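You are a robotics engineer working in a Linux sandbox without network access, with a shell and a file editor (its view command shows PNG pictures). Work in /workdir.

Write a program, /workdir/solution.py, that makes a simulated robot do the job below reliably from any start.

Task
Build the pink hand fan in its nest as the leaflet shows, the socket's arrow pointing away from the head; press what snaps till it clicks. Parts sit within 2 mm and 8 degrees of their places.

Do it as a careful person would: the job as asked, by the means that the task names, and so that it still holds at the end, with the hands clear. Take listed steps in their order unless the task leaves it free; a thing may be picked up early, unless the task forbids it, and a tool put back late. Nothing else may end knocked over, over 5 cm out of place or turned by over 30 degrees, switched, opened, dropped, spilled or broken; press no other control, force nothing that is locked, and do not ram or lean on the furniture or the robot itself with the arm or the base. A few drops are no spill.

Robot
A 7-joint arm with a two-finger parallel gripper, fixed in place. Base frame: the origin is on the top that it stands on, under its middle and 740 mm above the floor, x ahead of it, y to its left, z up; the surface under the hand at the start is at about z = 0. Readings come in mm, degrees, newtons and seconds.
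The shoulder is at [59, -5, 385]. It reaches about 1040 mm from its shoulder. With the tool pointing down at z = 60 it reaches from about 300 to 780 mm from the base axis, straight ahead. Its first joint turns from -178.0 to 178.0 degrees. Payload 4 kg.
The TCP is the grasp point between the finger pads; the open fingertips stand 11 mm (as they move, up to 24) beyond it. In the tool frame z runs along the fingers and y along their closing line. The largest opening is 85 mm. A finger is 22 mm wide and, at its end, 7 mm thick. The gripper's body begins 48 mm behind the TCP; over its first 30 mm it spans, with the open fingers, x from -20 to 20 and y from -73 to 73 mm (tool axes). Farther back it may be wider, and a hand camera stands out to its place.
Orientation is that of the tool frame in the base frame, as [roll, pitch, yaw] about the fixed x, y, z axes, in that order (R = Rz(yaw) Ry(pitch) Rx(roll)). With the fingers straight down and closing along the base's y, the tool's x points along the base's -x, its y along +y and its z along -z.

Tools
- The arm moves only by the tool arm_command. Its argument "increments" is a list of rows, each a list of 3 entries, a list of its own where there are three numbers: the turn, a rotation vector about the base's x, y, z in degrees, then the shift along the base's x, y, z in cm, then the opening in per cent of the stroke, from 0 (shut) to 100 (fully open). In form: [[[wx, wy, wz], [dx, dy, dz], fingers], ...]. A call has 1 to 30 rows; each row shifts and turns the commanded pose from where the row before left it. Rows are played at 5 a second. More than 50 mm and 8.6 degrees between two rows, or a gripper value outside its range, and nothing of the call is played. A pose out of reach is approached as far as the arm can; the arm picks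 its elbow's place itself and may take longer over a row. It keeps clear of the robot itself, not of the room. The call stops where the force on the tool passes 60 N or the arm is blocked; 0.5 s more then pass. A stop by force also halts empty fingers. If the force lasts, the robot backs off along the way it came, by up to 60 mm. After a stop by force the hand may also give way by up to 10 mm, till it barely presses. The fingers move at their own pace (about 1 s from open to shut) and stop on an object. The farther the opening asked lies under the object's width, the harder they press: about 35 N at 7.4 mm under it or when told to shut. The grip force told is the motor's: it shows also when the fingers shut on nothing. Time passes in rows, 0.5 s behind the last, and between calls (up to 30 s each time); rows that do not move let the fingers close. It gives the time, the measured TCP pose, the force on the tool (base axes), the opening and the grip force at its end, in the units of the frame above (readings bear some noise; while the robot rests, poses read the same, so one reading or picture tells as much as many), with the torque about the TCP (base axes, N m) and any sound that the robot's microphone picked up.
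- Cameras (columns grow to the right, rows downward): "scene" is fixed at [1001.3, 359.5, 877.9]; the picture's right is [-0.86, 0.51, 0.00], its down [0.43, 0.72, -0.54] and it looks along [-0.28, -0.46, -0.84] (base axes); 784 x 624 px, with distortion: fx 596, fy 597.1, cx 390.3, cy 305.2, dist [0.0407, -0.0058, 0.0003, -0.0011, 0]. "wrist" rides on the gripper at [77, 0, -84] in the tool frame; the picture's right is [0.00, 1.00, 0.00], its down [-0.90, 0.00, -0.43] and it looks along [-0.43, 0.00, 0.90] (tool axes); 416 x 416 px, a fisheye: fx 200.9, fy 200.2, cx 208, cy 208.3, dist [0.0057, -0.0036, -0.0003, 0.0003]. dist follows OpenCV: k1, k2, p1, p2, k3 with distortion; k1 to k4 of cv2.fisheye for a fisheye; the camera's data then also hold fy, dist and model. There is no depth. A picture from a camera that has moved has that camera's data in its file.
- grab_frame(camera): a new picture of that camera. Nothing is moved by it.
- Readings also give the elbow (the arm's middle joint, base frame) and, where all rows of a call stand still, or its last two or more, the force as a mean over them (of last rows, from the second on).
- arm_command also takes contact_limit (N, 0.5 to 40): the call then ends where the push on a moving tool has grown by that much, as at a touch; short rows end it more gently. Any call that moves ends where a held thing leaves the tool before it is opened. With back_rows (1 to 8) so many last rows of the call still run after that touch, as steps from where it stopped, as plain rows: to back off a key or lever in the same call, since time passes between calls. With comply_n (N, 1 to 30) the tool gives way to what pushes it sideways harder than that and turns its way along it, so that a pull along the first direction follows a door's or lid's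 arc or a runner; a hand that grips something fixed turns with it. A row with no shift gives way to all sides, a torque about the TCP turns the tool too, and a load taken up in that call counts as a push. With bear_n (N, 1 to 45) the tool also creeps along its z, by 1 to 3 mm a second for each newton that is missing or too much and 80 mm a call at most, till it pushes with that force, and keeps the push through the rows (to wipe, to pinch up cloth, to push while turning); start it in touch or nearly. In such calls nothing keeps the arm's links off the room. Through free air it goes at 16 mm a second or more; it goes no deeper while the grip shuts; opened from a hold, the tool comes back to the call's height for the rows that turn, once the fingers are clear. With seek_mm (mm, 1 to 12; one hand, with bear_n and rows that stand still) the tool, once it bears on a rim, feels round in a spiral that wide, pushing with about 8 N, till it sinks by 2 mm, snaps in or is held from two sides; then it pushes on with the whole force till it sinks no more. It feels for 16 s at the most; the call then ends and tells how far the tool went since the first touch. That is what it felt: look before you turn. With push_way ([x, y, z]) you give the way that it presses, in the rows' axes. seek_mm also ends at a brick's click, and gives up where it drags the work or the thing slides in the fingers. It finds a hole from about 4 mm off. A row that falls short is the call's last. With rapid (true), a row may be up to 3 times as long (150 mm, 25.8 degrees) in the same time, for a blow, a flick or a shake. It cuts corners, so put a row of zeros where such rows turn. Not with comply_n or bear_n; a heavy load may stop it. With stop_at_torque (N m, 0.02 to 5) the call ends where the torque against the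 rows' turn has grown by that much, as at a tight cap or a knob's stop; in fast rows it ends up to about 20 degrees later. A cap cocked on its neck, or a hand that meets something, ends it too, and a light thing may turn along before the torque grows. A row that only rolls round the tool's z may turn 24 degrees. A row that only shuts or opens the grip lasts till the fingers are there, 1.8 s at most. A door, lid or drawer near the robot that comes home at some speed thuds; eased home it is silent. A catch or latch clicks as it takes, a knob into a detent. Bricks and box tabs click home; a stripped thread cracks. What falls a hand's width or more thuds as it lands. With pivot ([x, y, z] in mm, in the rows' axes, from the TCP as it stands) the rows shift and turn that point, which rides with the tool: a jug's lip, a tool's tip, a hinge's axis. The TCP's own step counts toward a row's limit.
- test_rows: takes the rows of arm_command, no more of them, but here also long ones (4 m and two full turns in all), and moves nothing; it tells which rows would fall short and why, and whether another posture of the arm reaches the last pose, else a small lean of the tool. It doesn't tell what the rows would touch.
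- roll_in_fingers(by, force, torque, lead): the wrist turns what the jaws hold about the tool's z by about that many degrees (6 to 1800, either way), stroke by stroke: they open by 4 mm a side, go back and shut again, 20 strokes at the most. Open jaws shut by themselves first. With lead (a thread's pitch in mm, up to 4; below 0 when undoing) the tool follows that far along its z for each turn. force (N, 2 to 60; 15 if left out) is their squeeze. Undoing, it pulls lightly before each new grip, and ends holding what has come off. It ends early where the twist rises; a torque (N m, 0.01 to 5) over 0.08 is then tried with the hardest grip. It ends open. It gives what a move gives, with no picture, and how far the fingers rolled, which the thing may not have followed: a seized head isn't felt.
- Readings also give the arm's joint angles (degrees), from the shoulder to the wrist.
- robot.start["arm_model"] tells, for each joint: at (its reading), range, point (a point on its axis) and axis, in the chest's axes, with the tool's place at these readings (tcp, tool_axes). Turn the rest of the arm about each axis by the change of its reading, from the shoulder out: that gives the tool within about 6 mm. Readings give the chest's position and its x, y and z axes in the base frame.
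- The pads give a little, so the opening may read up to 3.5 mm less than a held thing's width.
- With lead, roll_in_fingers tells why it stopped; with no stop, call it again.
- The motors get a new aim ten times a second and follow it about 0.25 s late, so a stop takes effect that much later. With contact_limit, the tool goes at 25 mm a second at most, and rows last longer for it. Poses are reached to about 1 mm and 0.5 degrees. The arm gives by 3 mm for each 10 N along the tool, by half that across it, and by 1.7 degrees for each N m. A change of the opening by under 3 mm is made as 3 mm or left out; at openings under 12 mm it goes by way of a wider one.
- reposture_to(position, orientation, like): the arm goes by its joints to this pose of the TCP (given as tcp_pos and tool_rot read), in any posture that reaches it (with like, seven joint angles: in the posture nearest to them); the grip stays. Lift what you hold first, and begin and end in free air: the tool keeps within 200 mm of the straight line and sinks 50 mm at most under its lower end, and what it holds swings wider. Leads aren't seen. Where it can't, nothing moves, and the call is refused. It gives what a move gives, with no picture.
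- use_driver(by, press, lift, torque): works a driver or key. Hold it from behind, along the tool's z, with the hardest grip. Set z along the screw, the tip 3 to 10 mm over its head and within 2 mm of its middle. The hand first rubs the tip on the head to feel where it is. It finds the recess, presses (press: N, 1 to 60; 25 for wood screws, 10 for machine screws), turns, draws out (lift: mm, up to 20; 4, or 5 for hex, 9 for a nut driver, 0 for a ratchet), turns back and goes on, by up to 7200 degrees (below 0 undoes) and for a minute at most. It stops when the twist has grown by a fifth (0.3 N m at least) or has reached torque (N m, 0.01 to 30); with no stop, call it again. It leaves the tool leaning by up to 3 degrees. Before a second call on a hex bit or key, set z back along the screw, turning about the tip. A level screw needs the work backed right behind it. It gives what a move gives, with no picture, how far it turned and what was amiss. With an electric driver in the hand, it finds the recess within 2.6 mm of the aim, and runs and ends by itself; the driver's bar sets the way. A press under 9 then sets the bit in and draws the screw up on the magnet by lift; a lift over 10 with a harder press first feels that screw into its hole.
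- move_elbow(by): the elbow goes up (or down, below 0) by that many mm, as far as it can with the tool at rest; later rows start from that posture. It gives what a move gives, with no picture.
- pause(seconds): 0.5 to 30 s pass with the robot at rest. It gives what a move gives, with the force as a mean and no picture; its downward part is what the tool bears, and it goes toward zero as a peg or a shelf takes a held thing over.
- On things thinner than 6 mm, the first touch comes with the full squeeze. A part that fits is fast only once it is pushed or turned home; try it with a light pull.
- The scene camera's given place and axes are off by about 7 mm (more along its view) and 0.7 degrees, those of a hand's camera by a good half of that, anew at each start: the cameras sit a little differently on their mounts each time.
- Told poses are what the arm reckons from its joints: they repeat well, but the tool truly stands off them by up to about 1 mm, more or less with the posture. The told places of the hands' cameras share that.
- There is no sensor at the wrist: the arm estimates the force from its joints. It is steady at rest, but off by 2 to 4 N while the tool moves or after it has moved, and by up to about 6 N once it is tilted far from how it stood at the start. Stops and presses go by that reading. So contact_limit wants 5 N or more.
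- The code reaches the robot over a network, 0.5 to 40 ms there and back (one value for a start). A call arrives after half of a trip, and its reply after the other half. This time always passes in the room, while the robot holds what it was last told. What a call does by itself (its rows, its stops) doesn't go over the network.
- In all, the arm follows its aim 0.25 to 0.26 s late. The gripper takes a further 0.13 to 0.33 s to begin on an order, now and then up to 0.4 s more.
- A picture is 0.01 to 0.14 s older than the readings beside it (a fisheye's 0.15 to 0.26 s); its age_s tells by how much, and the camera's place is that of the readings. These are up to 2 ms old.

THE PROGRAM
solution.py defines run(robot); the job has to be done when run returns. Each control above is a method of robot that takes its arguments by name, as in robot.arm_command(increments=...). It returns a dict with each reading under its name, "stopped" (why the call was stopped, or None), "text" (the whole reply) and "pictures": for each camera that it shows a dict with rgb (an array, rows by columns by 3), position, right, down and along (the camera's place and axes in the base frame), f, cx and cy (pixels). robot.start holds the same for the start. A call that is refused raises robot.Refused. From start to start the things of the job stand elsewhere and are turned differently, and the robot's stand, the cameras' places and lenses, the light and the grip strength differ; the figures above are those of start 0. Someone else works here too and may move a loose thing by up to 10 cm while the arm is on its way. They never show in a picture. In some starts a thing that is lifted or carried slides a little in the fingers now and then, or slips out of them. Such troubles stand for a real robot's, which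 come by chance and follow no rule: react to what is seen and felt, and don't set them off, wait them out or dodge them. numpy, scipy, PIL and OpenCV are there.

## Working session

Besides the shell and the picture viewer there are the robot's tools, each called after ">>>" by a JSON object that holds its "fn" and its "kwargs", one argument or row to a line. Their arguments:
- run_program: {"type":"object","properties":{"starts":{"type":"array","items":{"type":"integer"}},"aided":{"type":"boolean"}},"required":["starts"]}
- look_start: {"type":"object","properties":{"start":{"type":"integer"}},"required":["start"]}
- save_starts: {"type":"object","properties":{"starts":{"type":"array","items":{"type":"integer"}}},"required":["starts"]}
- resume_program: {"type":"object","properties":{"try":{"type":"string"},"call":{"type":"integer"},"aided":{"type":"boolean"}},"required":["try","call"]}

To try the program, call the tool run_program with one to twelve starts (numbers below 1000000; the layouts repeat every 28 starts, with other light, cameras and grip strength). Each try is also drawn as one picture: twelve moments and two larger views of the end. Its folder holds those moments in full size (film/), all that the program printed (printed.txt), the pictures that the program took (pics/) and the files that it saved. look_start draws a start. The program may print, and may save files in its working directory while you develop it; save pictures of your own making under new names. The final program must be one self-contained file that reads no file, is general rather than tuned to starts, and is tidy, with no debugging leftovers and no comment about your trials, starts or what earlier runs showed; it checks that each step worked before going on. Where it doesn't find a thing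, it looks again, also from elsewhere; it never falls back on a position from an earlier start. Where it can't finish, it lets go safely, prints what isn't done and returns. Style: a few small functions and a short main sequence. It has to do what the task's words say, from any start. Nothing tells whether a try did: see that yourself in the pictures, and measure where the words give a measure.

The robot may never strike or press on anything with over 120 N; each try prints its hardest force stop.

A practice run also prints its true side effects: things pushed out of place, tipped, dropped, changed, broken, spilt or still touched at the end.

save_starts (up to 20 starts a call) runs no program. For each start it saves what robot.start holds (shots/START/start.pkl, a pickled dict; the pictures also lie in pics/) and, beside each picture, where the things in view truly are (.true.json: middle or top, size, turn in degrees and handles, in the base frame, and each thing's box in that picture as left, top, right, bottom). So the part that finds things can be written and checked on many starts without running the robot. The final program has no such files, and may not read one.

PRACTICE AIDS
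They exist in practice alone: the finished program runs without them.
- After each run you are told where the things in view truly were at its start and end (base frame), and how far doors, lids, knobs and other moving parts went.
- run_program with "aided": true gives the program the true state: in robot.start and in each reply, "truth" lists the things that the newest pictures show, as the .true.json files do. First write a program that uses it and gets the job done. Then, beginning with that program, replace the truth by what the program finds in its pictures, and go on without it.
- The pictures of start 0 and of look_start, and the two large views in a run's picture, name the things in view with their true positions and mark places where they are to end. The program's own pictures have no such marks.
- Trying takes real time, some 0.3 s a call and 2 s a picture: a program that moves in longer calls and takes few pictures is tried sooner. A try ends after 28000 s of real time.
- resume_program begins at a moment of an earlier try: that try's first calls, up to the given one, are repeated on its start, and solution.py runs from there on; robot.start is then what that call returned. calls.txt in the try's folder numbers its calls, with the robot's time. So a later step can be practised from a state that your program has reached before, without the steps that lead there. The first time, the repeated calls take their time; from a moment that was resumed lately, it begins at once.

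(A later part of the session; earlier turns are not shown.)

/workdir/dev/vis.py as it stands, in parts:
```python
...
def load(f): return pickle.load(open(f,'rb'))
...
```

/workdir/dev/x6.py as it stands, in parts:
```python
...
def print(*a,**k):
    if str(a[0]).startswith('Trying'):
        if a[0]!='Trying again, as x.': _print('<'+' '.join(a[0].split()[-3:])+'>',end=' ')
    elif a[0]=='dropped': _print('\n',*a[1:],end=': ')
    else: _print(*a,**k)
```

```bash
cd /workdir; sed -n 520,1020p dev/main.py
```

```text
    """The nearest hand pose on the same bearing that the arm reaches."""
    pose = np.array(pose, float)
    step = turned([-5 if np.linalg.norm(pose[:2]) > 500 else 5, 0], bearing(pose))
    for _ in range(60):
        if not reachable(pose, margin):
            pose[:2] += step
    return pose


def hand_at(tip, yaw, lean, gap):
    """The hand's pose that puts the middle of the fingertips at tip."""
    return np.array([*(tip - hand_rotation(yaw, lean).apply([0, 0, tip_length(gap)])), yaw, lean])


def raised(pose, by=0.0, to=None):
    return np.array([*pose[:2], pose[2] + by if to is None else to, *pose[3:]])


def hand_for(pose, hold):
    """The hand's pose that puts a part at pose; hold is the hand's pose in the part's frame."""
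    return np.array([*placed(hold[:3], pose), pose[3] + hold[3], hold[4]])


def stance(part, poses, turns, most_lean, setback=0.0):
    """The least leaning hold with which the hand reaches a part at all those poses, or None."""
    def twist(turn):
        return max(abs(wrap(pose[3] + turn - bearing(pose))) for pose in poses)

    def cost(option):
        askew = abs(wrap(option[0], 180)) * (2.5 if part.period else 0.02)
        return abs(option[1]) + askew + 40 * (abs(option[0]) > 90) + 0.002 * twist(option[0])

    turns = [turn + half for turn in turns for half in (0, 180) if twist(turn + half) <= 175]
    for turn, lean in sorted(product(turns, range(-most_lean, most_lean + 1, 2)), key=cost):
        height = max(part.grip, part.low + 11 * abs(np.sin(np.radians(lean)))) if lean else part.grip
        hold = hand_at(turned([-setback, 0, height], turn), turn, lean, part.width)
        if all(reachable(raised(hand_for(pose, hold), up)) for pose in poses for up in (0, 100)):
            return hold


def any_stance(part, pose, setback=0.0):
    hold = stance(part, [pose], range(-part.askew, part.askew + 1, 5), 32, setback)
    if hold is None:
        raise Failed(f'the {part.name} is out of reach')
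    return hold


class Arm:
    """Moves the hand through poses. It keeps track of what the arm was last told, as rows are relative."""

    def __init__(self, robot):
        self.robot, self.reading = robot, robot.start
        self.gap = robot.start['finger_gap']
        self.mount, self.gains, self.home, self.clicked = np.zeros(6), None, None, False
        self.resync()

    @property
    def tcp(self):
        return np.array(self.reading['tcp_pos'], float)

    @property
    def rotation(self):
        return Rot.from_euler('xyz', self.reading['tool_rot'], degrees=True)

    @property
    def tip(self):
        return self.tcp + self.rotation.apply([0, 0, tip_length(self.reading['finger_gap'])])

    def resync(self):
        self.aim, self.aim_rotation, self.moves = self.tcp, self.rotation, 1
        _, lean, yaw = self.reading['tool_rot']
        wrist = bearing(self.tcp) + self.reading['joint angles'][6]
        self.pose = np.array([*self.tcp, wrist + wrap(yaw - wrist), lean])

    def rows_to(self, goal, step):
        goal = np.array(goal, float)
        goal[3] = bearing(goal) + wrap(goal[3] - bearing(goal))
        way = goal - self.pose
        count = int(np.ceil(max(np.linalg.norm(way[:3]) / step, np.linalg.norm(way[3:]) / 7.5, 1)))
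        for pose in np.linspace(self.pose, goal, count + 1)[1:]:
            rotation = hand_rotation(*pose[3:])
            turn, shift = (rotation * self.aim_rotation.inv()).as_rotvec(degrees=True), (pose[:3] - self.aim) / 10
            split = int(max(np.linalg.norm(turn) / 8.5, np.linalg.norm(shift) / 4.9)) + 1
            yield from [[(turn / split).tolist(), (shift / split).tolist(), self.opening]] * split
            self.aim, self.aim_rotation = pose[:3], rotation
        self.pose = goal

    @property
    def opening(self):
        return float(np.clip(100 * self.gap / STROKE, 0, 100))

    def move(self, *path, step=40.0, rest=0, **options):
        """Plays a path of hand poses and finger gaps. Returns False if it was stopped on the way."""
        rows, still = [], [[0, 0, 0], [0, 0, 0]]
        for item in path:
            if np.ndim(item):
                rows += self.rows_to(item, step)
            else:
                self.gap = item
                rows.append(still + [self.opening])
        rows += [still + [self.opening]] * rest
        for i in range(0, len(rows), 30):
            self.reading = self.robot.arm_command(increments=rows[i:i + 30], **options)
            self.clicked |= 'snap' in self.reading['text'].partition('heard')[2]
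            if self.reading['stopped'] or 'out of reach' in self.reading['text']:
                self.resync()
                return False
        if not options and any(np.ndim(item) for item in path):
            self.moves = min(self.moves + 1, 6)
            self.aim = self.aim + (self.tcp - self.aim) / self.moves
            slip = (self.rotation * self.aim_rotation.inv()).as_rotvec()
            self.aim_rotation = Rot.from_rotvec(slip / self.moves) * self.aim_rotation
        return True

    def travel(self, goal, height=LOOK_Z, gap=None, step=40, rest=3):
        """Goes up, across at that height or more, and down to goal."""
        height = max(height, goal[2], self.pose[2])
        path = [raised(self.pose, to=height)] if height > self.pose[2] + 2 else []
        path += [] if gap is None else [gap]
        path += [within_reach(raised(goal, to=height))] + ([goal] if goal[2] < height else [])
        return self.move(*path, step=step, rest=rest)

    def touch(self, goal, force=7):
        """Goes slowly to goal till it meets that force."""
        self.move(goal, step=4, contact_limit=force)

    def push(self, force):
        """Pushes down on what the hand touches. It aims a little inwards, as the arm gives outwards."""
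        give = 0.8 * force + 6
        self.touch(self.pose + [*turned([-0.2 * give, 0], bearing(self.pose)), -give, 0, 0], force)

    def seek(self, force):
        """Feels round for the seat with what the hand holds, and pushes it in."""
        self.move(rest=3, bear_n=force, seek_mm=3, push_way=[0, 0, -1])
        self.resync()

    def swing_to(self, point):
        """Goes high above a point, with little twisting of the wrist."""
        self.move(within_reach(raised(self.pose, to=max(HIGH_Z, self.pose[2]))))
        twist = np.clip(self.pose[3] - bearing(self.pose), -165, 165)
        self.move(within_reach([*point[:2], HIGH_Z, bearing(point) + twist, 0], margin=30))

    def unwind(self):
        """Takes the posture with the elbow up and the wrist least twisted, high above its home."""
        self.swing_to(self.home)
        yaw, turn = self.home[3], bearing(self.tcp)
        self.reading = self.robot.reposture_to(position=self.tcp.tolist(), orientation=[180, 0, wrap(yaw)],
                                               like=[turn, 40, 0, 80, 0, 60, wrap(yaw - turn)])
        self.resync()

    def look(self):
        view = View(self.robot.grab_frame(camera='wrist')['pictures']['wrist'], self.reading, self.mount, self.gains)
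        self.gains = view.gains
        return view

    def look_at(self, point, yaw, z=LOOK_Z, lean=0, setback=CAMERA_AHEAD):
        """A picture with open fingers from above point, or from as near to there as the arm gets."""
        goal = within_reach([*(point[:2] - turned([setback, 0], yaw)), z, yaw, lean])
        flipped = abs(self.reading['joint angles'][4]) > 100
        if flipped or not self.travel(goal, gap=STROKE):
            note('odd unwind', flipped)
            self.unwind()
            if not self.travel(goal, gap=STROKE):
                raise Failed('the hand did not get to where it should look from')
        return self.look()


# ---------------------------------------------------------------- the job

class Builder:
    def __init__(self, robot):
        self.robot, self.arm = robot, Arm(robot)
        self.trays, self.overviews, self.built = [], [], []
        self.nest = None
        self.frames = {}    # for each host, the nest's frame as it follows from how the host sits
        self.lie = 0.0      # the yaw of the last part found
        self.hint = None    # where the present part was last known to be
        self.upsets = 0     # how many tries with it have failed since it fell or was rolled over, the fall included
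        self.bench = None   # the free place on which it is rolled over
        self.rolls = 0
        self.level = 0.0    # the error in the heights that the hand feels

    def find_nest(self):
        """Finds the trays and, roughly, the nest between them. Ends with the hand high above it."""
        arm, picture = self.arm, self.robot.start['pictures']['scene']
        for place in ((380, 0), (380, -200), (380, 200), None):
            scene = View(picture)
            self.trays = find_trays(scene)
            if len(self.trays) == 2:
                score, pose = match(scene, NEST, np.mean(self.trays, 0), 250, 3)
                note('nest', self.trays, score, pose)
                if score > 0.4:
                    arm.home = pose
                    arm.unwind()
                    return pose
            if place:
                arm.swing_to(place)
                picture = self.robot.grab_frame(camera='scene')['pictures']['scene']
        raise Failed('the nest and its trays were not found')

    def calibrate(self, pose):
        """Measures the nest from several sides, and with it how the wrist camera sits on its mount."""
        arm, views = self.arm, []
        for x, turn, z, lean in ((70, 0, 135, 0), (130, 0, 90, 0), (70, -70, 90, 0), (90, 45, 90, 0), (90, 0, 90, 20)):
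            yaw = pose[3] + turn * np.sign(wrap(pose[3] - bearing(pose)))
            views.append(arm.look_at(placed([x, 0, 0], pose), yaw, z, lean))
            if len(views) == 1:
                pose = refine(views, NEST, match(views[0], NEST, pose, 40, 1.5)[1], (0, 1, 2, 3), reaches=(10, 6, 3))[0]
                pose[2] = 0
        self.nest, arm.mount, share = refine(views, NEST, pose, mount=arm.mount, reaches=(12, 8, 5, 3, 2, 1.5))
        note('calibrated', self.nest, arm.mount, share)
        if share < 0.5:
            raise Failed('the nest could not be measured')
        self.lie = self.nest[3]

    def survey(self, z, turn):
        places = sorted([*self.trays, self.nest[:2]], key=lambda p: -turned(p, -self.nest[3])[0])
        yaw = self.nest[3] - turn * np.sign(wrap(self.nest[3] - bearing(self.nest)))
        self.overviews = [self.arm.look_at(place, yaw, z, setback=65) for place in places]

    def mistaken(self, view, part, pose, quality=0.0):
        """Whether what lies at pose is rather one of the later parts."""
        return any(locate(view, other, pose, 8, 0)[0] > max(quality, 0.52) for other in STEPS[STEPS.index(part) + 1:])

    def strays(self, view, part, centre, spread):
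        """What may be a fallen part, the nearest first: lumps on open ground, away from the fan."""
        fan = placed(np.linspace([-45, 0, 0], [HEAD_X, 0, 0]), self.nest)
        found = [rough_shape(view, part, outline, self.lie) for outline in lumps(view, part, centre, spread, self.nest)]
        return [(shape, pose) for shape, pose in sorted(found, key=lambda f: apart(f[1], centre))
                if apart(pose, centre) < spread and apart(pose, fan).min() > 30
                and finger_room(view, pose, shape.width, shape.grip) > 0.55 and not self.mistaken(view, part, pose)]

    def inspect(self, part, guess, need):
        """Looks closely where a part should be. Returns the shape in which it lies and its pose, or None."""
        shape = part
        for _ in range(3):
            guess = np.array([*guess[:2], TRAY_FLOOR, self.lie + wrap(guess[3] - self.lie, 180) * bool(part.period)])
            try:
                turn, lean = any_stance(part, guess, shape.setback)[3:]
                view = self.arm.look_at(guess, guess[3] + turn, LOOK_Z + 10 * (part is HOUSING), lean,
                                        shape.setback - 24 * np.sin(np.radians(lean)))
            except Failed as trouble:
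                note('odd', trouble)
                return None
            quality, pose = locate(view, part, guess, 35, self.lie)
            note('fit', part.name, quality, pose)
            upright = quality > need and not (self.upsets and self.mistaken(view, part, pose, quality))
            found = [(part, pose)] if upright and self.upsets < 4 else []
            sure = upright and quality > 0.45 and (part is not BLOCK or redness(view, part, [pose])[0] > 130)
            if self.upsets > sure:
                found = self.strays(view, part, guess, 45) + found
                note('odd strays', part.name, *[np.r_[p, 2 * s.patches[0][0].max(0)] for s, p in found])
            if not found:
                return None
            shape, pose = found[0]
            if apart(pose, guess) < 15:
                return shape, pose
            guess = pose

    def guesses(self, part):
        """Places to look at, each with how well the part has to show there. Takes new overviews as needed."""
        if self.hint is not None:
            yield self.hint, 0.47
        if not self.upsets:
            yield from ((pose, 0.47) for pose in candidates(self.overviews, part, 0.42))
        for z, turn, need in ((150, 0, 0.47), (190, 25, 0.35), (150, -25, 0.35)):
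            self.survey(z, turn)
            yield from ((pose, need) for pose in candidates(self.overviews, part, need - 0.08))
            self.upsets = max(self.upsets, z > 150)
            for view in self.overviews * bool(self.upsets):
                yield from ((pose, need) for _, pose in self.strays(view, part, view.origin, 200)[:2])

    def find(self, part):
        """The shape in which a loose part lies, and its pose."""
        for guess, need in self.guesses(part):
            found = self.inspect(part, guess, need)
            if found:
                self.hint, self.lie = found[1], found[1][3] + 50 * found[0].fallen
                return found
        raise Failed(f'the {part.name} was not found')

    def grasp(self, part, pose, hold, room=12, deeper=0.0):
        """Grips a part, as much deeper than planned as the fingers get, and returns the hold that it truly has."""
        arm, hold = self.arm, raised(hold, self.level)
        hand = hand_for(pose, hold)
        deeper = 8 if part.ledge and not hold[4] else deeper
        arm.travel(raised(hand, part.height - part.grip + 6), gap=part.width + room, rest=0)
        arm.touch(raised(hand, -deeper), 6 if deeper else 8)
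        if arm.tcp[2] < hand[2] + (12 if part.fallen else 2):
            arm.move(0, rest=1)
            note('grasp', part.name, arm.tcp - hand[:3], arm.reading['finger_gap'], arm.reading['ft_force'])
            if part.fallen and arm.reading['finger_gap'] > 5:
                part.width = arm.reading['finger_gap']
            if abs(arm.reading['finger_gap'] - part.width) < (4 if part.period and wrap(hold[3], 180) else 2.5):
                return hold + [*turned(turned(arm.tcp - hand[:3], -hand[3]) * [1, 0, 1], hold[3]), 0, 0]
        note('odd grasp', part.name, arm.tcp - hand[:3], arm.reading['finger_gap'])
        arm.move(part.width + room, raised(arm.pose, to=max(LOOK_Z, arm.pose[2] + 20)))
        raise Missed(f'the {part.name} could not be gripped')

    def holds(self, part):
        return self.arm.gap == 0 and self.arm.reading['finger_gap'] > part.width - 4

    def clearance(self, part, start, goal):
        """The height at which a part passes over the loose parts and what is built on its way."""
        way = np.linspace(start[:2], goal[:2], 30)
        passed = [other for other in self.built if apart(way, self.seat(other)).min() < radius(other) + radius(part) + 10]
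        return 7 + max([LOOSE_TOP] + [other.seat[1] + other.height for other in passed])

    def carry(self, part, hold, place):
        """Carries the held part to above a place, or lets it down where it is if it can't get there."""
        arm, hand = self.arm, hand_for(place, hold)
        top = self.clearance(part, arm.tip, hand) + hold[2] + 11 * abs(np.sin(np.radians(hold[4])))
        top = max(top, arm.pose[2] + 15)
        arrived = arm.move(raised(arm.pose, 12), raised(arm.pose, to=top), step=15) and arm.travel(raised(hand, to=top), top, step=25)
        note('carried', part.name, arm.reading['stopped'], arm.reading['finger_gap'])
        if not arrived or not self.holds(part):
            self.hint = np.array([*arm.tip, arm.pose[3] - hold[3]])
            if self.holds(part):
                arm.touch(raised(arm.pose, to=hold[2] - 3), 6)
                self.let_go()
            raise Lost(f'the {part.name} was lost on its way')

    def let_go(self, spare=4.0):
        arm = self.arm
        arm.move(arm.reading['finger_gap'] + spare, rest=1)
        arm.move(raised(arm.pose, 12), raised(arm.pose, 30), step=12)

    def set_down(self, part, hold, place):
        self.carry(part, hold, place)
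        self.hint = place
        self.arm.touch(raised(hand_for(place, hold), -6), 6)
        self.let_go()

    def free_place(self, part, yaw, holds=None):
        """A place near the nest with room around the part, which the arm reaches well with each of those holds."""
        ground = 'tray' if part is BOARD else 'table'   # the board has the table's colour
        points = grid(self.nest, TRAY_FLOOR * (ground == 'tray'), 240, 2)
        free = self.arm.look_at(self.nest, self.nest[3], 150, setback=65).colours(points) == ground
        free = cv2.medianBlur(np.uint8(np.pad(free[2:-2, 2:-2], 2)), 3)
        room = 2 * cv2.distanceTransform(free, cv2.DIST_L2, 5)
        value = np.minimum(room, part.width / 2 + (50 if holds else 30)) - 0.1 * apart(points, self.nest)
        for hold, z in product(holds or [hand_at([0, 0, part.grip], 0, 0, part.width)], (0, 100)):
            value[~reachable(hand_for(np.array([0, 0, z, yaw]), hold), 30, points)] -= 100
        best = np.unravel_index(value.argmax(), value.shape)
        note('free place', turned(points[best] - self.nest[:3], -self.nest[3]), room[best], value[best])
        return np.array([*points[best], yaw])

    def fetch(self, part, pose, place, **options):
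        """Brings a part that lies awkwardly to a place where it can be taken for fitting."""
        self.set_down(part, self.grasp(part, pose, any_stance(part, pose), **options), place)

    def roll_over(self, part, shape, pose):
        """Brings a fallen part to a free place or, once it lies there, rolls it over by swinging the hand."""
        arm, leans = self.arm, (-62, 46) if part.flat else (-55, 38)
        lying = hand_at([7, 0, shape.grip + 9], 0, leans[0], shape.width)
        standing = hand_at([0, 0, max(np.ptp(shape.patches[0][0][:, 0]) / 2 - 7, 10)], 0, leans[1], shape.width)
        if self.bench is None:
            yaw = self.nest[3] + 180 * (abs(wrap(self.nest[3] - bearing(self.nest))) > 45)
            self.bench = self.free_place(shape, yaw, (lying, standing))
        self.lie = self.bench[3]
        pose[3] = self.lie + wrap(pose[3] - self.lie, 180)
        if apart(pose, self.bench) > 35 or radius(part) > 31:
            self.upsets = 1
            return self.fetch(shape, pose, self.bench)
        if abs(pose[3] - self.lie) > 25:
            self.fetch(shape, pose, self.bench)
            pose = self.bench
        arm.travel(within_reach([*pose[:2], LOOK_Z, pose[3], 0]))
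        self.grasp(shape, pose, lying)
        self.set_down(shape, standing, self.bench)
        arm.move(within_reach([*arm.pose[:2], 130, arm.pose[3], 0]))
        self.upsets, self.rolls = 1, self.rolls + 1
        self.lie += 90 * (self.rolls % 4 == 3)

    def seat(self, part):
        frame = self.frames.get(part.host, self.nest)
        return np.array([*placed([part.seat[0], 0, part.seat[1]], frame), frame[3]])

    def insert(self, part, hand):
        """Lowers the held part into its seat, feeling for it if need be. Returns whether it may be let go."""
        arm, hand = self.arm, raised(hand, part.slide)

        def stuck(by=3.2):
            return self.holds(part) and not arm.clicked and (arm.tcp[2] > hand[2] + by or apart(arm.tcp, hand) > 4.5)

        arm.touch(hand if part.slide else raised(hand, -8))
        note('touch', part.name, turned(arm.tcp - hand[:3], -self.nest[3]))
        if stuck(3.2 if part.snaps else 1.5):
            arm.seek(22 if part.firm else 12)
            note('odd sought', part.name, turned(arm.tcp - hand[:3], -self.nest[3]))
            if part.slide and arm.tcp[2] < hand[2]:
                arm.move(raised(arm.pose, to=hand[2]))
        if part.firm and self.holds(part) and not arm.clicked and not stuck():
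            arm.push(25)
            note('push', part.name, turned(arm.tcp - hand[:3], -self.nest[3]), arm.clicked)
        return not stuck(1.5 if part.slide else 3.2)

    def press(self, part, force):
        """Presses on the part in its seat with the fingertips. Returns how far it stands above its place."""
        arm, (gap, height) = self.arm, part.feel or (0, part.height)
        hand = hand_at(self.seat(part)[:3] + [0, 0, height], arm.pose[3], 0, gap)
        arm.travel(raised(hand, 15), hand[2] + 15, gap)
        arm.touch(raised(hand, -8))
        if arm.tcp[2] < hand[2] + 5:
            arm.push(force)
        proud = arm.tcp[2] - hand[2] - self.level
        note('pressed', part.name, proud)
        arm.move(raised(arm.pose, 20))
        return proud

    def align(self, host):
        """Measures how a part sits, as others go into it."""
        seat = self.seat(host)
        view = self.arm.look_at(seat, seat[3], LOOK_Z + 10 * (host is not SHELL), setback=max(host.setback, 20))
        pose, _, share = refine([view], host, seat, (0, 1, 3) if host.period else (0, 1), reaches=(3, 2, 1.5))
        note('check', host.name, turned(pose - seat, -seat[3]), share)
        if share < 0.6 or apart(pose, seat) > 2.5:
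            pose = seat
        self.frames[host] = np.array([*(pose[:2] - turned([host.seat[0], 0], pose[3])), 0, pose[3]])

    def deliver(self, part):
        """Takes a loose part to its seat or, where that can't be done yet, lays it ready for that."""
        (shape, pose), seat = self.find(part), self.seat(part)
        if shape is not part:
            return self.roll_over(part, shape, pose)
        hold = stance(part, [pose, seat], part.turns, part.lean)
        if hold is None:
            return self.fetch(part, pose, self.free_place(part, seat[3] if part.faces else pose[3]))
        hold = self.grasp(part, pose, hold)
        self.carry(part, hold, seat)
        hook(self, part, hold, seat)
        if not self.insert(part, hand_for(seat, hold)):
            note('odd put back', part.name)
            self.set_down(part, hold, pose)
            raise Missed(f'the {part.name} stuck above its seat')
        self.hint = seat
        self.let_go(part.spare)

    def settle(self, part):
        """Presses home a part that was left at its seat. If it stands proud, takes it out again."""
        self.hint = None
        proud = 0 if part.snaps and self.arm.clicked else self.press(part, 35 if part.snaps else 10)
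        if self.arm.clicked if part.snaps else abs(proud) < (2.5 if part is SHELL else 1.4):
            self.level += proud * (part is SHELL)
            return self.built.append(part)
        note('odd take out', part.name, proud)
        if proud > -1.4 or part is HOUSING:   # the fingertips miss the rim of a housing that is cocked
            pose = self.seat(part) + [0, 0, proud + part.slide, 0]
            place = self.free_place(part, pose[3]) if self.bench is None else np.array([*self.bench[:3], pose[3]])
            self.fetch(part, pose, place, room=part.spare + 2, deeper=max(proud, 0))
        raise Missed(f'the {part.name} was not in its place')

    def fit(self, part):
        """Works on a part till it is home."""
        if part.host in self.built[-1:] or part is COVER:
            self.align(part.host)
        self.lie = self.nest[3] if self.upsets else self.lie
        self.hint, self.bench, self.upsets, self.rolls, self.arm.clicked = None, None, 0, 0, False
        misses = 0
        for _ in range(24):
            try:
                if self.hint is None or apart(self.hint, self.seat(part)) > 45:
                    self.deliver(part)
                else:
                    return self.settle(part)
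            except Missed as trouble:
                print(f'Trying again, as {trouble}.')
                misses += 1
                self.upsets = 1 if isinstance(trouble, Lost) else self.upsets + (self.upsets > 0 or misses > 2)
        raise Failed(f'the {part.name} would not go home')

    def withdraw(self):
        """Lets down what the hand may still hold, and takes the hand clear of the work."""
        arm = self.arm
        if arm.gap == 0 and arm.reading['finger_gap'] > 2:
            arm.touch(raised(arm.pose, to=arm.tcp[2] - arm.tip[2] + 2), 6)
            self.let_go()
        arm.move(within_reach(raised(arm.pose, to=200)))


def run(robot):
    builder = Builder(robot)
    try:
        builder.calibrate(builder.find_nest())
        for part in STEPS:
            builder.fit(part)
        print('The fan is built.')
    except (Failed, robot.Refused) as trouble:
        print(f'Not done, as {trouble}. Still to fit: ' + ', '.join(part.name for part in STEPS[len(builder.built):]))
    builder.withdraw()
```

```bash
cd /workdir; cat dev/dbg.py; echo ------; cat dev/ed.py; echo -----; cat dev/summ.py; echo ----; cat dev/fin.py; echo ----; grep -n STOP runs/046_start{13,8}/log.txt; ls runs | tail -20
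```

```text
import time as _time, pickle as _pickle, traceback as _tb
_LOG=[]; _ROBOT=[None]; _T0=_time.process_time()
def _fmt(a):
    if isinstance(a,Part): return a.name
    if isinstance(a,View): return '<view>'
    if isinstance(a,(float,np.floating)): return f'{a:.2f}'
    if isinstance(a,(np.ndarray,list,tuple)):
        try: return '['+' '.join(f'{v:.1f}' if abs(v)>=100 else f'{v:.2f}' for v in np.ravel(np.array(a,float)))+']'
        except Exception: return str(a)
    return str(a)
_LINES=[]
def note(*a):
    r=_ROBOT[0]; _LINES.append(f'{r.n if r else 0:4d} '+' '.join(_fmt(x) for x in a))
    if r is None: print(_LINES[-1])
    else: r.log.append(('note',r.n,[x.name if isinstance(x,Part) else None if isinstance(x,View) else str(x) if isinstance(x,Exception) else x for x in a]))
class _Spy:
    def __init__(s,robot): s._r=robot; s.start=robot.start; s.Refused=robot.Refused; s.n=0; s.log=[]
    def __getattr__(s,name):
        f=getattr(s._r,name)
        def call(**k):
            out=f(**k); s.n+=1
            s.log.append((name,s.n,k,{a:b for a,b in out.items() if a!='pictures'}))
            t=out['text']; st=out['stopped']
            if st and 'by as much as was asked' not in st: note('STOP',st[:200])
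            if 'heard' in t: note('HEARD',t.partition('heard')[2].split('\n')[0][:60])
            if 'out of reach' in t: note('REACH')
            return out
        return call
_run=run
def run(robot):
    r=_ROBOT[0]=_Spy(robot)
    try: _run(r)
    except Exception: print(_tb.format_exc()[-900:])
    finally:
        _LINES.append(f'cpu {_time.process_time()-_T0:.0f}')
        open('log.txt','w').write('\n'.join(_LINES)+'\n'); _pickle.dump(r.log,open('log.pkl','wb'))
def hook(*a): pass

------
s=open('dev/main.py').read()
def rep(a,b):
    global s
    assert s.count(a)>=1,a
    s=s.replace(a,b)
def between(a,b,new):
    global s
    i=s.index(a); j=s.index(b,i); s=s[:i]+new+s[j:]
import atexit
def done(): open('dev/main.py','w').write(s)
-----
import sys,pickle,glob,re,numpy as np
sys.path.insert(0,'dev')
for d in sorted(glob.glob(f'runs/{sys.argv[1]}*')):
    try: L=open(d+'/log.txt').read().split('\n')
    except Exception as e: print(d,'no log'); continue
    out=[]
    for l in L:
        w=l.split()
        if len(w)<2: continue
        nums=[float(x) for x in re.findall(r'-?\d+\.\d+',l)]
        k=w[1]; show=False
        if k in('STOP','REACH','lost','odd'): show=True
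        if k=='HEARD' and 'snap' not in l: show=True
        if k=='fit' and nums[0]<.56: show=True
        if k=='match' and nums[0]<.55: show=True
        if k=='touch' and nums[2]>2.3: show=True
        if k=='push' and (nums[2]>1.4 or 'False' in l): show=True
        if k=='check' and (max(abs(nums[0])-(2 if 'block' in l else 0),abs(nums[1]))>1.6 or nums[-1]<.5): show=True
        if k=='grasp' and abs(nums[2])>(3 if 'ring' in l else 1.6): show=True
        if k=='pressed' and abs(nums[0])>1.0: show=True
        if k=='calibrated' and nums[-1]<.93: show=True
        if show: out.append(l.strip())
    n=sum(' grasp ' in l for l in L); print('==',d,'grasps',n,L[-2],open(d+'/printed.txt').read().strip()[:70]); print('\n'.join('   '+o for o in out[:int(sys.argv[2]) if len(sys.argv)>2 else 14]))
----
exec(open('dev/ds.py').read())
import collections
Z=dict(zip(STEPS,[31.6,36.6,35.6,40,39.8,47.2,35,40.5,48.6,62,65,63.3,42]))
T=collections.defaultdict(list)
for run in sorted(glob.glob(f'runs/{sys.argv[1]}*')):
    if not os.path.exists(run+'/log.pkl'): continue
    L=load(run+'/log.pkl'); t=things([l for l in L if l[0]=='arm_command'][-1][3])
    if 'is built' not in open(run+'/printed.txt').read(): continue
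    sh=t[NAMES[SHELL]]; ny=round(sh['yaw']/45)*45
    o=np.array(sh['centre'][:2]+[0],float)
    out=[]
    for p in STEPS:
        x=t.get(NAMES[p])
        if not x: continue
        d=turned(np.array(x['centre'])-o,-ny)-[p.seat[0]-10*(p is HOUSING),0,Z[p]]
        T[p.name].append([*d,wrap(x['yaw']-ny,180),x['tilt']])
for k,v in T.items():
    v=np.array(v); print(k.ljust(14),'mean',np.round(v.mean(0),1),'min',np.round(v.min(0),1),'max',np.round(v.max(0),1))
print('cell tilt',sorted(np.array(T['battery cell'])[:,4]))
----
runs/046_start13/log.txt:66: 174 STOP stopped in row 3: it sank and bears again, or is held from two sides; the commanded pose is now the measured one
runs/046_start13/log.txt:87: 206 STOP stopped in row 6: the arm was blocked; the commanded pose is now the measured one
runs/046_start13/log.txt:89: 210 STOP stopped in row 14: the force on the tool passed its limit at 60 N (the readings are from after the stop); the commanded pose is now the measured one
runs/046_start13/log.txt:110: 227 STOP stopped in row 6: the force on the tool passed its limit at 60 N (the readings are from after the stop); the commanded pose is now the measured one
runs/046_start13/log.txt:112: 228 STOP stopped in row 2: the arm was blocked; the commanded pose is now the measured one
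runs/046_start13/log.txt:113: 231 STOP stopped in row 14: the force on the tool passed its limit at 60 N (the readings are from after the stop); the commanded pose is now the measured one
runs/046_start13/log.txt:122: 240 STOP stopped in row 6: the arm was blocked; the commanded pose is now the measured one
runs/046_start13/log.txt:124: 244 STOP stopped in row 15: the force on the tool passed its limit at 60 N (the readings are from after the stop); the commanded pose is now the measured one
runs/046_start8/log.txt:71: 178 STOP stopped in row 6: the force on the tool passed its limit at 60 N (the readings are from after the stop); the commanded pose is now the measured one
runs/046_start8/log.txt:73: 182 STOP stopped in row 17: the force on the tool passed its limit at 60 N (the readings are from after the stop); the commanded pose is now the measured one
044_start61
044_start7
045_start1
045_start13
045_start19
045_start22
045_start25
045_start27
045_start3
045_start4
045_start6
045_start9
046_start13
046_start20
046_start23
046_start25
046_start27
046_start4
046_start6
046_start8
```

```bash
cd /workdir; grep -n -v '^ *[0-9.]* *move\|^ *[0-9.]* *grab' runs/046_start20/printed.txt | head -120; cat dev/x6.py; cat dev/x9.py
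```

```text
1:
2: battery cell ([82.0, 114.0, 9.0], 8): U8 
3: head housing ([170.0, -125.0, 31.0], 114): L114! U0 
4: motor ([192.0, -167.0, 8.0], 90): L90 L90 U0 
5: front grille ([244.0, 22.0, 15.0], 16): L16 U0 
6: front ring ([361.0, -8.0, 9.0], 0): U0 The fan is built.

_carry=Builder.carry; _DONE=set(); _RNG=[]
def _truth(b,part):
    NAMES={SHELL:'ribbed handle shell',BLOCK:'charging socket block',CELL:'fan battery cell',CLIP:'cell clip',BOARD:'switch board',BUTTON:'button cap',HOUSING:'head housing',MOTOR:'small motor',IMPELLER:'loose impeller',GRILLE:'front grille',CAP:'display cap',RING:'front ring',COVER:'handle cover'}
    for l in b.robot.log[::-1]:
        if l[0]!='note':
            t=l[3].get('truth') or []; t=t['things'] if isinstance(t,dict) else t
            for x in t:
                if x['name']==NAMES[part]: return x
def carry(b,part,hold,place):
    """lets go of each listed part once, on the first half of its way, from a tilted moving hand"""
    if not _RNG: _RNG.append(np.random.default_rng(int(abs(b.robot.start['tcp_pos'][0])*10)+_SEED))
    rng=_RNG[0]; arm=b.arm
    if part in _PARTS and part not in _DONE:
        _DONE.add(part)
        hand=hand_for(place,hold); top=b.clearance(part,arm.tip,hand)+hold[2]
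        arm.move(raised(arm.pose,12),raised(arm.pose,to=top+10),step=15)
        a=arm.pose.copy(); f=rng.uniform(0.1,0.62)
        p=a.copy(); p[:2]+=f*(hand[:2]-a[:2]); p[4]=rng.choice([-1,1])*rng.uniform(20,38)
        if not reachable(p): p[4]*=-1
        p=within_reach(p); q=p.copy(); q[:2]+=0.15*(hand[:2]-a[:2]); q[2]+=5; q=within_reach(q)
        arm.move(p); arm.move(part.width+5,rest=0) if 0 else None
        arm.move(part.width+6,q,step=12,rest=4); arm.move(raised(np.r_[q[:4],0],10)); arm.gap=0
        t=_truth(b,part); print('dropped',part.name,t and (np.round(turned(np.array(t['centre'])-b.nest[:3],-b.nest[3])).tolist(),t['tilt']))
        b.hint=np.array([*arm.tip,arm.pose[3]-hold[3]])
        raise Lost('x')
    return _carry(b,part,hold,place)
Builder.carry=carry
_find=Builder.find
def find(b,part):
    shape,pose=_find(b,part)
    if b.upsets:
        t=_truth(b,part); note('case',part.name,shape is part,t['tilt'],pose,t['centre'])
        print(f"{'U' if shape is part else 'L'}{t['tilt']}"+('!' if apart(pose,t['centre'])>12 else ''),end=' ')
    return shape,pose
Builder.find=find
_print=print
def print(*a,**k):
    if str(a[0]).startswith('Trying'):
        if a[0]!='Trying again, as x.': _print('<'+' '.join(a[0].split()[-3:])+'>',end=' ')
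    elif a[0]=='dropped': _print('\n',*a[1:],end=': ')
    else: _print(*a,**k)

def _run(robot):
    b=Builder(robot)
    try:
        b.calibrate(b.find_nest())
        for part in _ONLY: b.fit(part)
        print('The fan is built.')
    except (Failed,robot.Refused) as e: print('Not done',e)
    b.withdraw()
```

```bash
cd /workdir; sed -n 20,60p runs/046_start20/log.txt; echo; sed -n 55,130p runs/046_start13/log.txt; echo; sed -n 58,85p runs/046_start8/log.txt; cat runs/046_start13/printed.txt runs/046_start8/printed.txt
```

```text
  59 pressed battery cell -0.02
  60 candidate head housing 0.79 [760.7 243.9 4.00 64.17]
  62 fit head housing 0.80 [760.0 243.0 4.00 62.65]
  65 grasp head housing [0.30 -0.35 0.84] 56.00 [1.50 -0.90 4.70]
  71 fit head housing 0.00 [757.5 162.4 0.00 0.00]
  71 odd strays head housing
  79 fit head housing 0.00 [622.5 297.4 0.00 0.00]
  79 odd strays head housing
  81 fit head housing 0.20 [790.4 161.0 0.00 187.1]
  81 odd strays head housing [801.6 151.8 0.00 -19.85 73.81 71.88]
  81 case head housing False 114 [801.6 151.8 0.00 -19.85] [790.0 155.0 31.00]
  83 free place [65.92 118.0 0.00] 70.00 56.48
  86 grasp head housing [2.02 0.11 6.01] 55.50 [2.60 1.10 3.60]
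  88 carried head housing None 55.50
  93 fit head housing 0.00 [568.4 86.27 0.00 0.00]
  93 odd strays head housing
 105 candidate head housing 0.47 [575.7 117.9 0.00 59.14]
 107 fit head housing 0.64 [577.5 116.7 0.00 167.4]
 107 case head housing True 0 [577.5 116.7 0.00 167.4] [571.0 110.0 27.00]
 110 grasp head housing [0.13 -0.01 0.23] 54.50 [0.60 0.80 3.10]
 112 carried head housing None 54.50
 113 touch head housing [0.43 -0.79 0.10]
 118 pressed head housing -0.29
 121 check head housing [-0.42 0.06 0.00 0.00] 0.95
 121 candidate motor 0.97 [812.4 312.3 4.00 0.00]
 121 candidate motor 0.66 [636.5 -172.9 4.00 0.00]
 121 candidate motor 0.56 [630.0 -303.4 4.00 0.00]
 121 candidate motor 0.46 [587.7 -173.5 4.00 0.00]
 123 fit motor 0.95 [812.7 312.4 4.00 89.96]
 125 free place [0.06 -86.00 0.00] 38.00 29.30
 128 grasp motor [-0.44 0.61 -0.21] 15.90 [0.30 0.60 1.90]
 134 fit motor 0.00 [810.6 178.2 0.00 0.00]
 134 odd strays motor
 140 candidate motor 0.64 [636.9 -159.6 4.00 0.00]
 140 candidate motor 0.47 [589.0 -170.4 4.00 0.00]
 140 candidate motor 0.43 [828.6 181.4 0.00 0.00]
 140 candidate motor 0.41 [705.4 135.6 0.00 0.00]
 142 fit motor 0.16 [635.7 -170.1 4.00 89.96]
 142 odd strays motor
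 144 fit motor 0.22 [559.9 -184.1 4.00 89.96]
 144 odd strays motor

 151 carried head housing None 55.60
 157 fit head housing 0.58 [513.6 31.58 0.00 216.7]
 157 odd strays head housing [517.9 32.47 0.00 178.2 76.65 71.96] [513.6 31.58 0.00 216.7 55.80 55.80]
 157 case head housing False 0 [517.9 32.47 0.00 178.2] [521.0 37.00 27.00]
 160 grasp head housing [-0.20 0.33 -0.28] 56.00 [-0.50 0.00 2.00]
 162 carried head housing None 56.00
 167 fit head housing 0.85 [549.1 56.69 0.00 128.4]
 167 case head housing True 0 [549.1 56.69 0.00 128.4] [555.0 49.00 27.00]
 170 grasp head housing [0.61 -0.49 -0.17] 56.00 [0.40 -0.80 0.00]
 172 carried head housing None 56.00
 173 touch head housing [0.15 -1.32 7.70]
 174 STOP stopped in row 3: it sank and bears again, or is held from two sides; the commanded pose is now the measured one
 174 odd sought head housing [-1.45 -0.03 0.00]
 179 pressed head housing 0.41
 182 check head housing [-1.05 -0.26 0.00 0.00] 0.97
 182 candidate motor 0.96 [749.7 334.3 4.00 0.00]
 182 candidate motor 0.50 [634.2 -180.1 0.00 0.00]
 182 candidate motor 0.47 [590.0 -179.1 4.00 0.00]
 182 candidate motor 0.45 [699.5 137.3 0.00 0.00]
 184 fit motor 0.92 [749.5 334.6 4.00 89.89]
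 186 free place [0.16 -84.00 0.00] 38.00 29.50
 189 grasp motor [-0.69 -0.17 -0.14] 15.60 [0.50 0.80 -1.60]
 195 fit motor 0.00 None
 195 odd strays motor
 201 candidate motor 0.61 [636.3 -167.2 0.00 0.00]
 201 candidate motor 0.44 [590.5 -179.5 4.00 0.00]
 201 candidate motor 0.42 [637.7 -311.3 4.00 0.00]
 201 candidate motor 0.41 [699.5 137.9 0.00 0.00]
 203 fit motor 0.13 [635.1 -176.2 4.00 89.89]
 203 odd strays motor
 205 fit motor 0.20 [583.7 -195.1 4.00 89.89]
 205 odd strays motor
 206 STOP stopped in row 6: the arm was blocked; the commanded pose is now the measured one
 206 odd unwind False
 210 STOP stopped in row 14: the force on the tool passed its limit at 60 N (the readings are from after the stop); the commanded pose is now the measured one
 210 odd the hand did not get to where it should look from
 212 fit motor 0.21 [577.3 277.0 4.00 89.89]
 212 odd strays motor
 214 fit motor 0.21 [576.7 276.8 4.00 89.89]
 214 odd strays motor
 216 fit motor 0.14 [636.2 -177.1 4.00 89.89]
 216 odd strays motor
 222 candidate motor 0.64 [634.4 -179.3 0.00 0.00]
 222 candidate motor 0.47 [588.8 -183.1 4.00 0.00]
 222 candidate motor 0.41 [639.5 -311.6 4.00 0.00]
 222 candidate motor 0.40 [701.2 135.9 0.00 0.00]
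 222 candidate motor 0.38 [581.7 280.5 4.00 0.00]
 222 candidate motor 0.34 [488.0 225.6 0.00 0.00]
 222 candidate motor 0.33 [482.0 -192.9 0.00 0.00]
 222 candidate motor 0.28 [670.7 339.2 4.00 0.00]
 222 candidate motor 0.27 [776.6 -385.5 0.00 0.00]
 224 fit motor 0.15 [635.7 -176.6 0.00 89.89]
 224 odd strays motor
 226 fit motor 0.15 [583.8 -196.5 4.00 89.89]
 226 odd strays motor
 227 STOP stopped in row 6: the force on the tool passed its limit at 60 N (the readings are from after the stop); the commanded pose is now the measured one
 227 odd unwind False
 228 STOP stopped in row 2: the arm was blocked; the commanded pose is now the measured one
 231 STOP stopped in row 14: the force on the tool passed its limit at 60 N (the readings are from after the stop); the commanded pose is now the measured one
 231 odd the hand did not get to where it should look from
 237 candidate motor 0.56 [633.9 -180.3 0.00 0.00]
 237 candidate motor 0.47 [638.6 -311.5 4.00 0.00]
 237 candidate motor 0.40 [488.4 224.6 0.00 0.00]
 237 candidate motor 0.39 [700.1 136.3 0.00 0.00]
 237 candidate motor 0.28 [670.1 338.4 4.00 0.00]
 239 fit motor 0.15 [635.1 -177.8 4.00 89.89]
 239 odd strays motor
 240 STOP stopped in row 6: the arm was blocked; the commanded pose is now the measured one
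 240 odd unwind False
 244 STOP stopped in row 15: the force on the tool passed its limit at 60 N (the readings are from after the stop); the commanded pose is now the measured one
 244 odd the hand did not get to where it should look from
 246 fit motor 0.17 [475.9 215.7 0.00 89.89]
 246 odd strays motor
 248 fit motor 0.15 [635.5 -177.0 4.00 89.89]
 248 odd strays motor
 250 fit motor 0.00 [471.4 -189.9 0.00 0.00]

 155 pressed head housing 0.11
 158 check head housing [0.07 -0.31 0.00 0.00] 0.95
 158 candidate motor 0.94 [751.7 254.4 4.00 0.00]
 158 candidate motor 0.54 [616.2 -261.9 0.00 0.00]
 158 candidate motor 0.43 [628.1 35.21 0.00 0.00]
 160 fit motor 0.92 [751.4 254.7 4.00 89.99]
 162 free place [33.99 86.00 0.00] 38.00 28.65
 165 grasp motor [0.58 0.67 -0.22] 15.50 [-1.20 0.60 -0.40]
 171 fit motor 0.00 [650.5 134.8 0.00 0.00]
 171 odd strays motor
 177 candidate motor 0.51 [611.7 -404.6 4.00 0.00]
 177 candidate motor 0.50 [616.3 -261.9 0.00 0.00]
 177 candidate motor 0.45 [627.7 35.24 0.00 0.00]
 178 STOP stopped in row 6: the force on the tool passed its limit at 60 N (the readings are from after the stop); the commanded pose is now the measured one
 178 odd unwind False
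 182 STOP stopped in row 17: the force on the tool passed its limit at 60 N (the readings are from after the stop); the commanded pose is now the measured one
 182 odd the hand did not get to where it should look from
 184 fit motor 0.00 [614.3 -269.9 0.00 0.00]
 184 odd strays motor
 186 fit motor 0.16 [626.9 23.17 0.00 89.99]
 186 odd strays motor
 188 fit motor 0.31 [734.7 263.1 4.00 89.99]
 188 odd strays motor [733.9 257.9 4.00 74.99 24.74 13.54]
 188 case motor False 90 [733.9 257.9 4.00 74.99] [735.0 259.0 12.00]
 190 free place [53.99 104.0 0.00] 58.00 45.05
 193 grasp motor [0.30 0.09 0.59] 15.50 [-0.60 0.30 2.30]
 195 carried motor None 15.50
 200 fit motor 0.25 [560.9 -56.86 0.00 270.0]

 battery cell ([-48.0, 103.0, 12.0], 78): <in its place.> L78 U79 
 head housing ([118.0, -67.0, 27.0], 90): L90 L90 U0 <above its seat.> L0 U0 
 motor ([349.0, -9.0, 12.0], 90): Not done the motor was not found
<not be gripped.> 
 battery cell ([32.0, 86.0, 9.0], 6): U6 
 head housing ([220.0, -118.0, 33.0], 72): L72 L90 L90 L90 U0 
 motor ([372.0, -70.0, 12.0], 90): L90 L90 L90 U0 
 front grille ([155.0, 22.0, 9.0], 12): Not done the front grille was not found
```

View /workdir/start0/pics/000_scene.png

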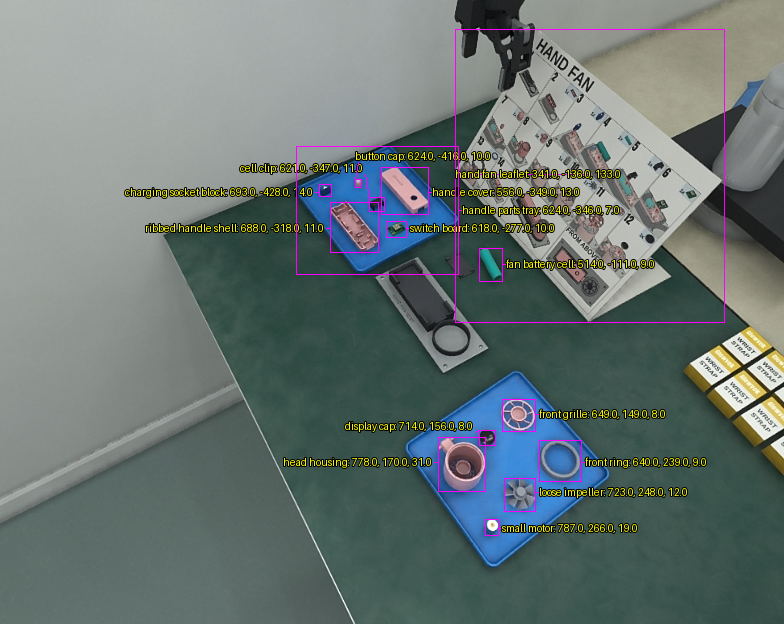

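```bash
cd /workdir; cat dev/ds.py; ls shots | head -40; python3 -c "
import json
t=json.load(open('shots/13/pics/000_scene.true.json')) if __import__('os').path.exists('shots/13/pics/000_scene.true.json') else None
print(json.dumps(t)[:4000])
"; ls shots/13 shots/13/*
```

```text
exec(open("dev/slide.py").read().split("\nif __na"+"me__")[0])
def note(*a): pass
def dataset(pattern,tag):
    for run in sorted(glob.glob(f'runs/{pattern}*')):
        if not os.path.exists(run+'/log.pkl'): continue
        P=pics(run); g=view(P[0]).gains
        for o in tagged(P,tag):
            n=[n for n in o['notes'] if n[0]==tag][0]; part=BY[n[1]]; t=things(o).get(NAMES[part])
            tp=None
            if t:
                tp=np.array([*t['centre'],t['yaw']],float)
                if part is HOUSING: tp[:2]+=turned([10,0],tp[3])
            yield run[5:],o,n,part,tp,(lambda o=o,g=g:view(o,g))
def residuals(v,part,p):
    out=[]
    for k,rows in enumerate(part.edges):
        own,px,ac=measure_edge(v,rows,p,2.5)
        if not len(own): out.append([np.nan]*4); continue
        P=placed(own,p); r=((px-v.project(P))*ac).sum(1)
        i=np.argmin(np.linalg.norm(own[:,None,:2]-rows[None,:,:2],axis=-1),1); n=np.c_[turned(rows[i,2:4],p[3]),0*r]
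        g=((v.project(P+n)-v.project(P))*ac).sum(1)
        q=np.round(np.arctan2(rows[i,3],rows[i,2])/(np.pi/2))%4
        out.append([np.median((r/g)[q==j]) if (q==j).any() else np.nan for j in range(4)])
    return out
def overlay(v,part,p,half=22,k=6):
    c=v.project(p[:3]+[0,0,part.height/2]); x0,y0=c-half
    M=np.array([[k,0,-x0*k],[0,k,-y0*k]]); im=cv2.warpAffine(v.rgb.clip(0,255).astype(np.uint8),M,(2*half*k,)*2,flags=cv2.INTER_CUBIC)
    for rows in part.edges:
        for q in v.project(edge_points(v,rows,p)[0]): cv2.circle(im,tuple(np.int32((q-[x0,y0])*k)),1,(255,255,0),-1)
    return im
0
1
10
11
12
13
14
15
16
17
18
19
2
20
21
22
23
24
25
26
27
28
29
3
32
37
4
5
6
7
8
9
{"time_s": 0.0, "things": [{"name": "ribbed handle shell", "centre": [704.0, -220.0, 11.0], "size": [120.0, 40.0, 13.0], "yaw": 92.0, "tilt": 0, "foot_top_z": [4.0, 17.0], "box": [276, 278, 335, 327]}, {"name": "charging socket block", "centre": [708.0, -330.0, 14.0], "size": [8.0, 20.0, 19.0], "yaw": 92.0, "tilt": 0, "foot_top_z": [4.0, 23.0], "box": [261, 263, 273, 277]}, {"name": "fan battery cell", "centre": [562.0, -43.0, 12.0], "size": [65.0, 18.0, 18.0], "yaw": 90.0, "tilt": 11, "foot_top_z": [1.0, 23.0], "box": [416, 303, 450, 331]}, {"name": "switch board", "centre": [635.0, -177.0, 10.0], "size": [23.0, 31.0, 11.0], "yaw": 92.0, "tilt": 0, "foot_top_z": [4.0, 15.0], "box": [341, 291, 362, 307]}, {"name": "head housing", "centre": [706.0, 249.0, 31.0], "size": [75.0, 55.0, 54.0], "yaw": 72.0, "tilt": 0, "foot_top_z": [4.0, 58.0], "box": [481, 442, 526, 495]}, {"name": "small motor", "centre": [749.0, 334.0, 19.0], "size": [16.0, 16.0, 29.0], "yaw": 72.0, "tilt": 0, "foot_top_z": [4.0, 33.0], "box": [517, 520, 530, 537]}, {"name": "front grille", "centre": [578.0, 278.0, 8.0], "size":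 [51.0, 50.0, 8.0], "yaw": 72.0, "tilt": 0, "foot_top_z": [4.0, 12.0], "box": [552, 424, 586, 454]}, {"name": "cell clip", "centre": [637.0, -247.0, 11.0], "size": [14.0, 24.0, 15.0], "yaw": 92.0, "tilt": 0, "foot_top_z": [4.0, 19.0], "box": [318, 269, 333, 284]}, {"name": "button cap", "centre": [640.0, -317.0, 10.0], "size": [12.0, 12.0, 11.0], "yaw": 92.0, "tilt": 0, "foot_top_z": [4.0, 15.0], "box": [298, 254, 304, 262]}, {"name": "loose impeller", "centre": [683.0, 342.0, 12.0], "size": [44.0, 45.0, 17.0], "yaw": 72.0, "tilt": 0, "foot_top_z": [4.0, 21.0], "box": [542, 492, 572, 521]}, {"name": "display cap", "centre": [640.0, 259.0, 8.0], "size": [24.0, 23.0, 8.0], "yaw": 72.0, "tilt": 0, "foot_top_z": [4.0, 12.0], "box": [525, 446, 542, 460]}, {"name": "front ring", "centre": [603.0, 364.0, 9.0], "size": [60.0, 60.0, 10.0], "yaw": 72.0, "tilt": 0, "foot_top_z": [4.0, 15.0], "box": [583, 466, 625, 504]}, {"name": "handle cover", "centre": [572.0, -250.0, 13.0], "size": [120.0, 40.0, 18.0], "yaw": 92.0, "tilt": 0, "foot_top_z": [4.0, 22.0], "box": [324, 236, 380, 282]}, {"name": "hand fan leaflet", "centre": [383.0, 15.0, 133.0], "size": [420.0, 193.0, 265.0], "yaw": 89.0, "tilt": 0, "foot_top_z": [0.0, 265.0], "box": [408, 104, 676, 386]}, {"name": "handle parts tray", "centre": [640.0, -247.0, 7.0], "size": [250.0, 230.0, 14.0], "yaw": 92.0, "tilt": 0, "foot_top_z": [0.0, 14.0], "box": [234, 216, 414, 349]}]}
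shots/13/start.pkl

shots/13:
pics
start.pkl

shots/13/pics:
000_scene.json
000_scene.png
000_scene.true.json
000_wrist.json
000_wrist.png
000_wrist.true.json
```

```bash
cd /workdir; cat > dev/leaf.py <<'E'
exec(open('dev/ds.py').read())
for r,ns in (('046_start13',(205,206,210,226,227,228,231)),('046_start8',(177,178,182))):
    L=load(f'runs/{r}/log.pkl')
    for l in L:
        if l[0]=='note' and l[2][0]=='calibrated': print(r,'nest',np.round(l[2][1]))
        if l[0]!='note' and l[1] in ns: print(l[1],l[0],l[3].get('tcp_pos'),l[3].get('tool_rot'),l[3].get('ft_force'),l[3].get('elbow'))
import json
for s in range(28):
    t={x['name']:x for x in json.load(open(f'shots/{s}/pics/000_scene.true.json'))['things']}
    lf=t.get('hand fan leaflet'); 
    print(s,lf and (lf['centre'],lf['yaw']),[ (k,v['centre'][:2],v['yaw']) for k,v in t.items() if 'tray' in k or 'nest' in k])
E
python3 dev/leaf.py; ls runs/046_start13 runs/046_start13/film
```

```text
046_start13 nest [665. -13.   0.  90.]
205 grab_frame None None None None
206 arm_command [622.8, -345.9, 89.6] [-179.6, 0.0, 90.2] [1.0, 0.2, -1.7] [383.0, -213.0, 550.0]
210 arm_command [639.4, -360.9, 335.2] [175.3, 9.6, 89.1] [0.5, 3.4, 3.3] [359.9, -125.8, 652.0]
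226 grab_frame None None None None
227 arm_command [622.9, -345.2, 89.1] [-179.9, -0.5, 89.9] [0.5, 1.2, -0.7] [401.1, -183.0, 548.9]
228 arm_command [622.2, -343.7, 109.4] [-179.8, -0.6, 90.0] [0.4, 1.0, -0.5] [396.9, -180.8, 560.9]
231 arm_command [631.5, -357.1, 342.9] [176.0, 7.7, 89.6] [-0.2, 0.5, -1.3] [356.0, -131.2, 654.0]
046_start8 nest [ 665. -113.    0.   90.]
177 grab_frame None None None None
178 arm_command [611.6, -451.2, 148.4] [177.2, 4.6, 74.9] [-0.1, 0.0, 1.4] [338.0, -276.2, 539.2]
182 arm_command [591.0, -450.8, 210.9] [177.7, 4.5, 76.3] [0.0, 0.5, 0.4] [355.0, -220.9, 587.7]
0 ([341.0, -136.0, 133.0], 89.0) [('handle parts tray', [624.0, -346.0], 93.0)]
1 ([302.0, -122.0, 133.0], 84.0) [('handle parts tray', [573.0, -300.0], 88.0)]
2 ([304.0, -78.0, 133.0], 85.0) []
3 None []
4 None [('handle parts tray', [736.0, -199.0], -173.0)]
5 None [('head parts tray', [607.0, 191.0], 89.0)]
6 ([344.0, -73.0, 133.0], 87.0) [('handle parts tray', [615.0, -248.0], 90.0)]
7 ([355.0, -91.0, 133.0], 96.0) [('handle parts tray', [618.0, -247.0], 87.0)]
8 ([375.0, -55.0, 133.0], 88.0) [('handle parts tray', [616.0, -341.0], 89.0)]
9 ([213.0, 193.0, 133.0], 132.0) []
10 ([304.0, 24.0, 133.0], 84.0) [('head parts tray', [629.0, 267.0], 76.0), ('handle parts tray', [567.0, -252.0], 89.0)]
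11 ([407.0, 41.0, 133.0], 88.0) [('handle parts tray', [654.0, -294.0], 90.0)]
12 ([414.0, -61.0, 133.0], 86.0) [('head parts tray', [701.0, 263.0], 99.0)]
13 ([383.0, 15.0, 133.0], 89.0) [('handle parts tray', [640.0, -247.0], 92.0)]
14 ([398.0, -176.0, 133.0], 85.0) []
15 None []
16 ([371.0, 60.0, 133.0], 93.0) [('head parts tray', [708.0, 262.0], 94.0)]
17 ([386.0, -88.0, 133.0], 87.0) []
18 ([363.0, -93.0, 133.0], 95.0) [('handle parts tray', [635.0, -397.0], 92.0), ('head parts tray', [663.0, 156.0], 60.0)]
19 None [('head parts tray', [648.0, 274.0], 118.0)]
20 None []
21 ([368.0, -164.0, 133.0], 85.0) [('handle parts tray', [619.0, -297.0], 91.0)]
22 ([288.0, -92.0, 133.0], 93.0) [('head parts tray', [619.0, 215.0], 63.0)]
23 None []
24 ([303.0, -99.0, 133.0], 98.0) [('handle parts tray', [614.0, -294.0], 89.0), ('head parts tray', [647.0, 260.0], 90.0)]
25 ([308.0, -206.0, 133.0], 83.0) [('handle parts tray', [610.0, -389.0], 87.0), ('head parts tray', [566.0, 148.0], 85.0)]
26 ([358.0, -151.0, 133.0], 83.0) [('handle parts tray', [615.0, -348.0], 90.0)]
27 ([315.0, -32.0, 133.0], 90.0) [('handle parts tray', [549.0, -342.0], 88.0)]
runs/046_start13:
calls.txt
film
film.png
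log.pkl
log.txt
pics
printed.txt
solution.py

runs/046_start13/film:
00_0s.png
01_36s.png
02_63s.png
03_88s.png
04_113s.png
05_142s.png
06_180s.png
07_226s.png
08_282s.png
09_367s.png
10_457s.png
11_542s.png
```

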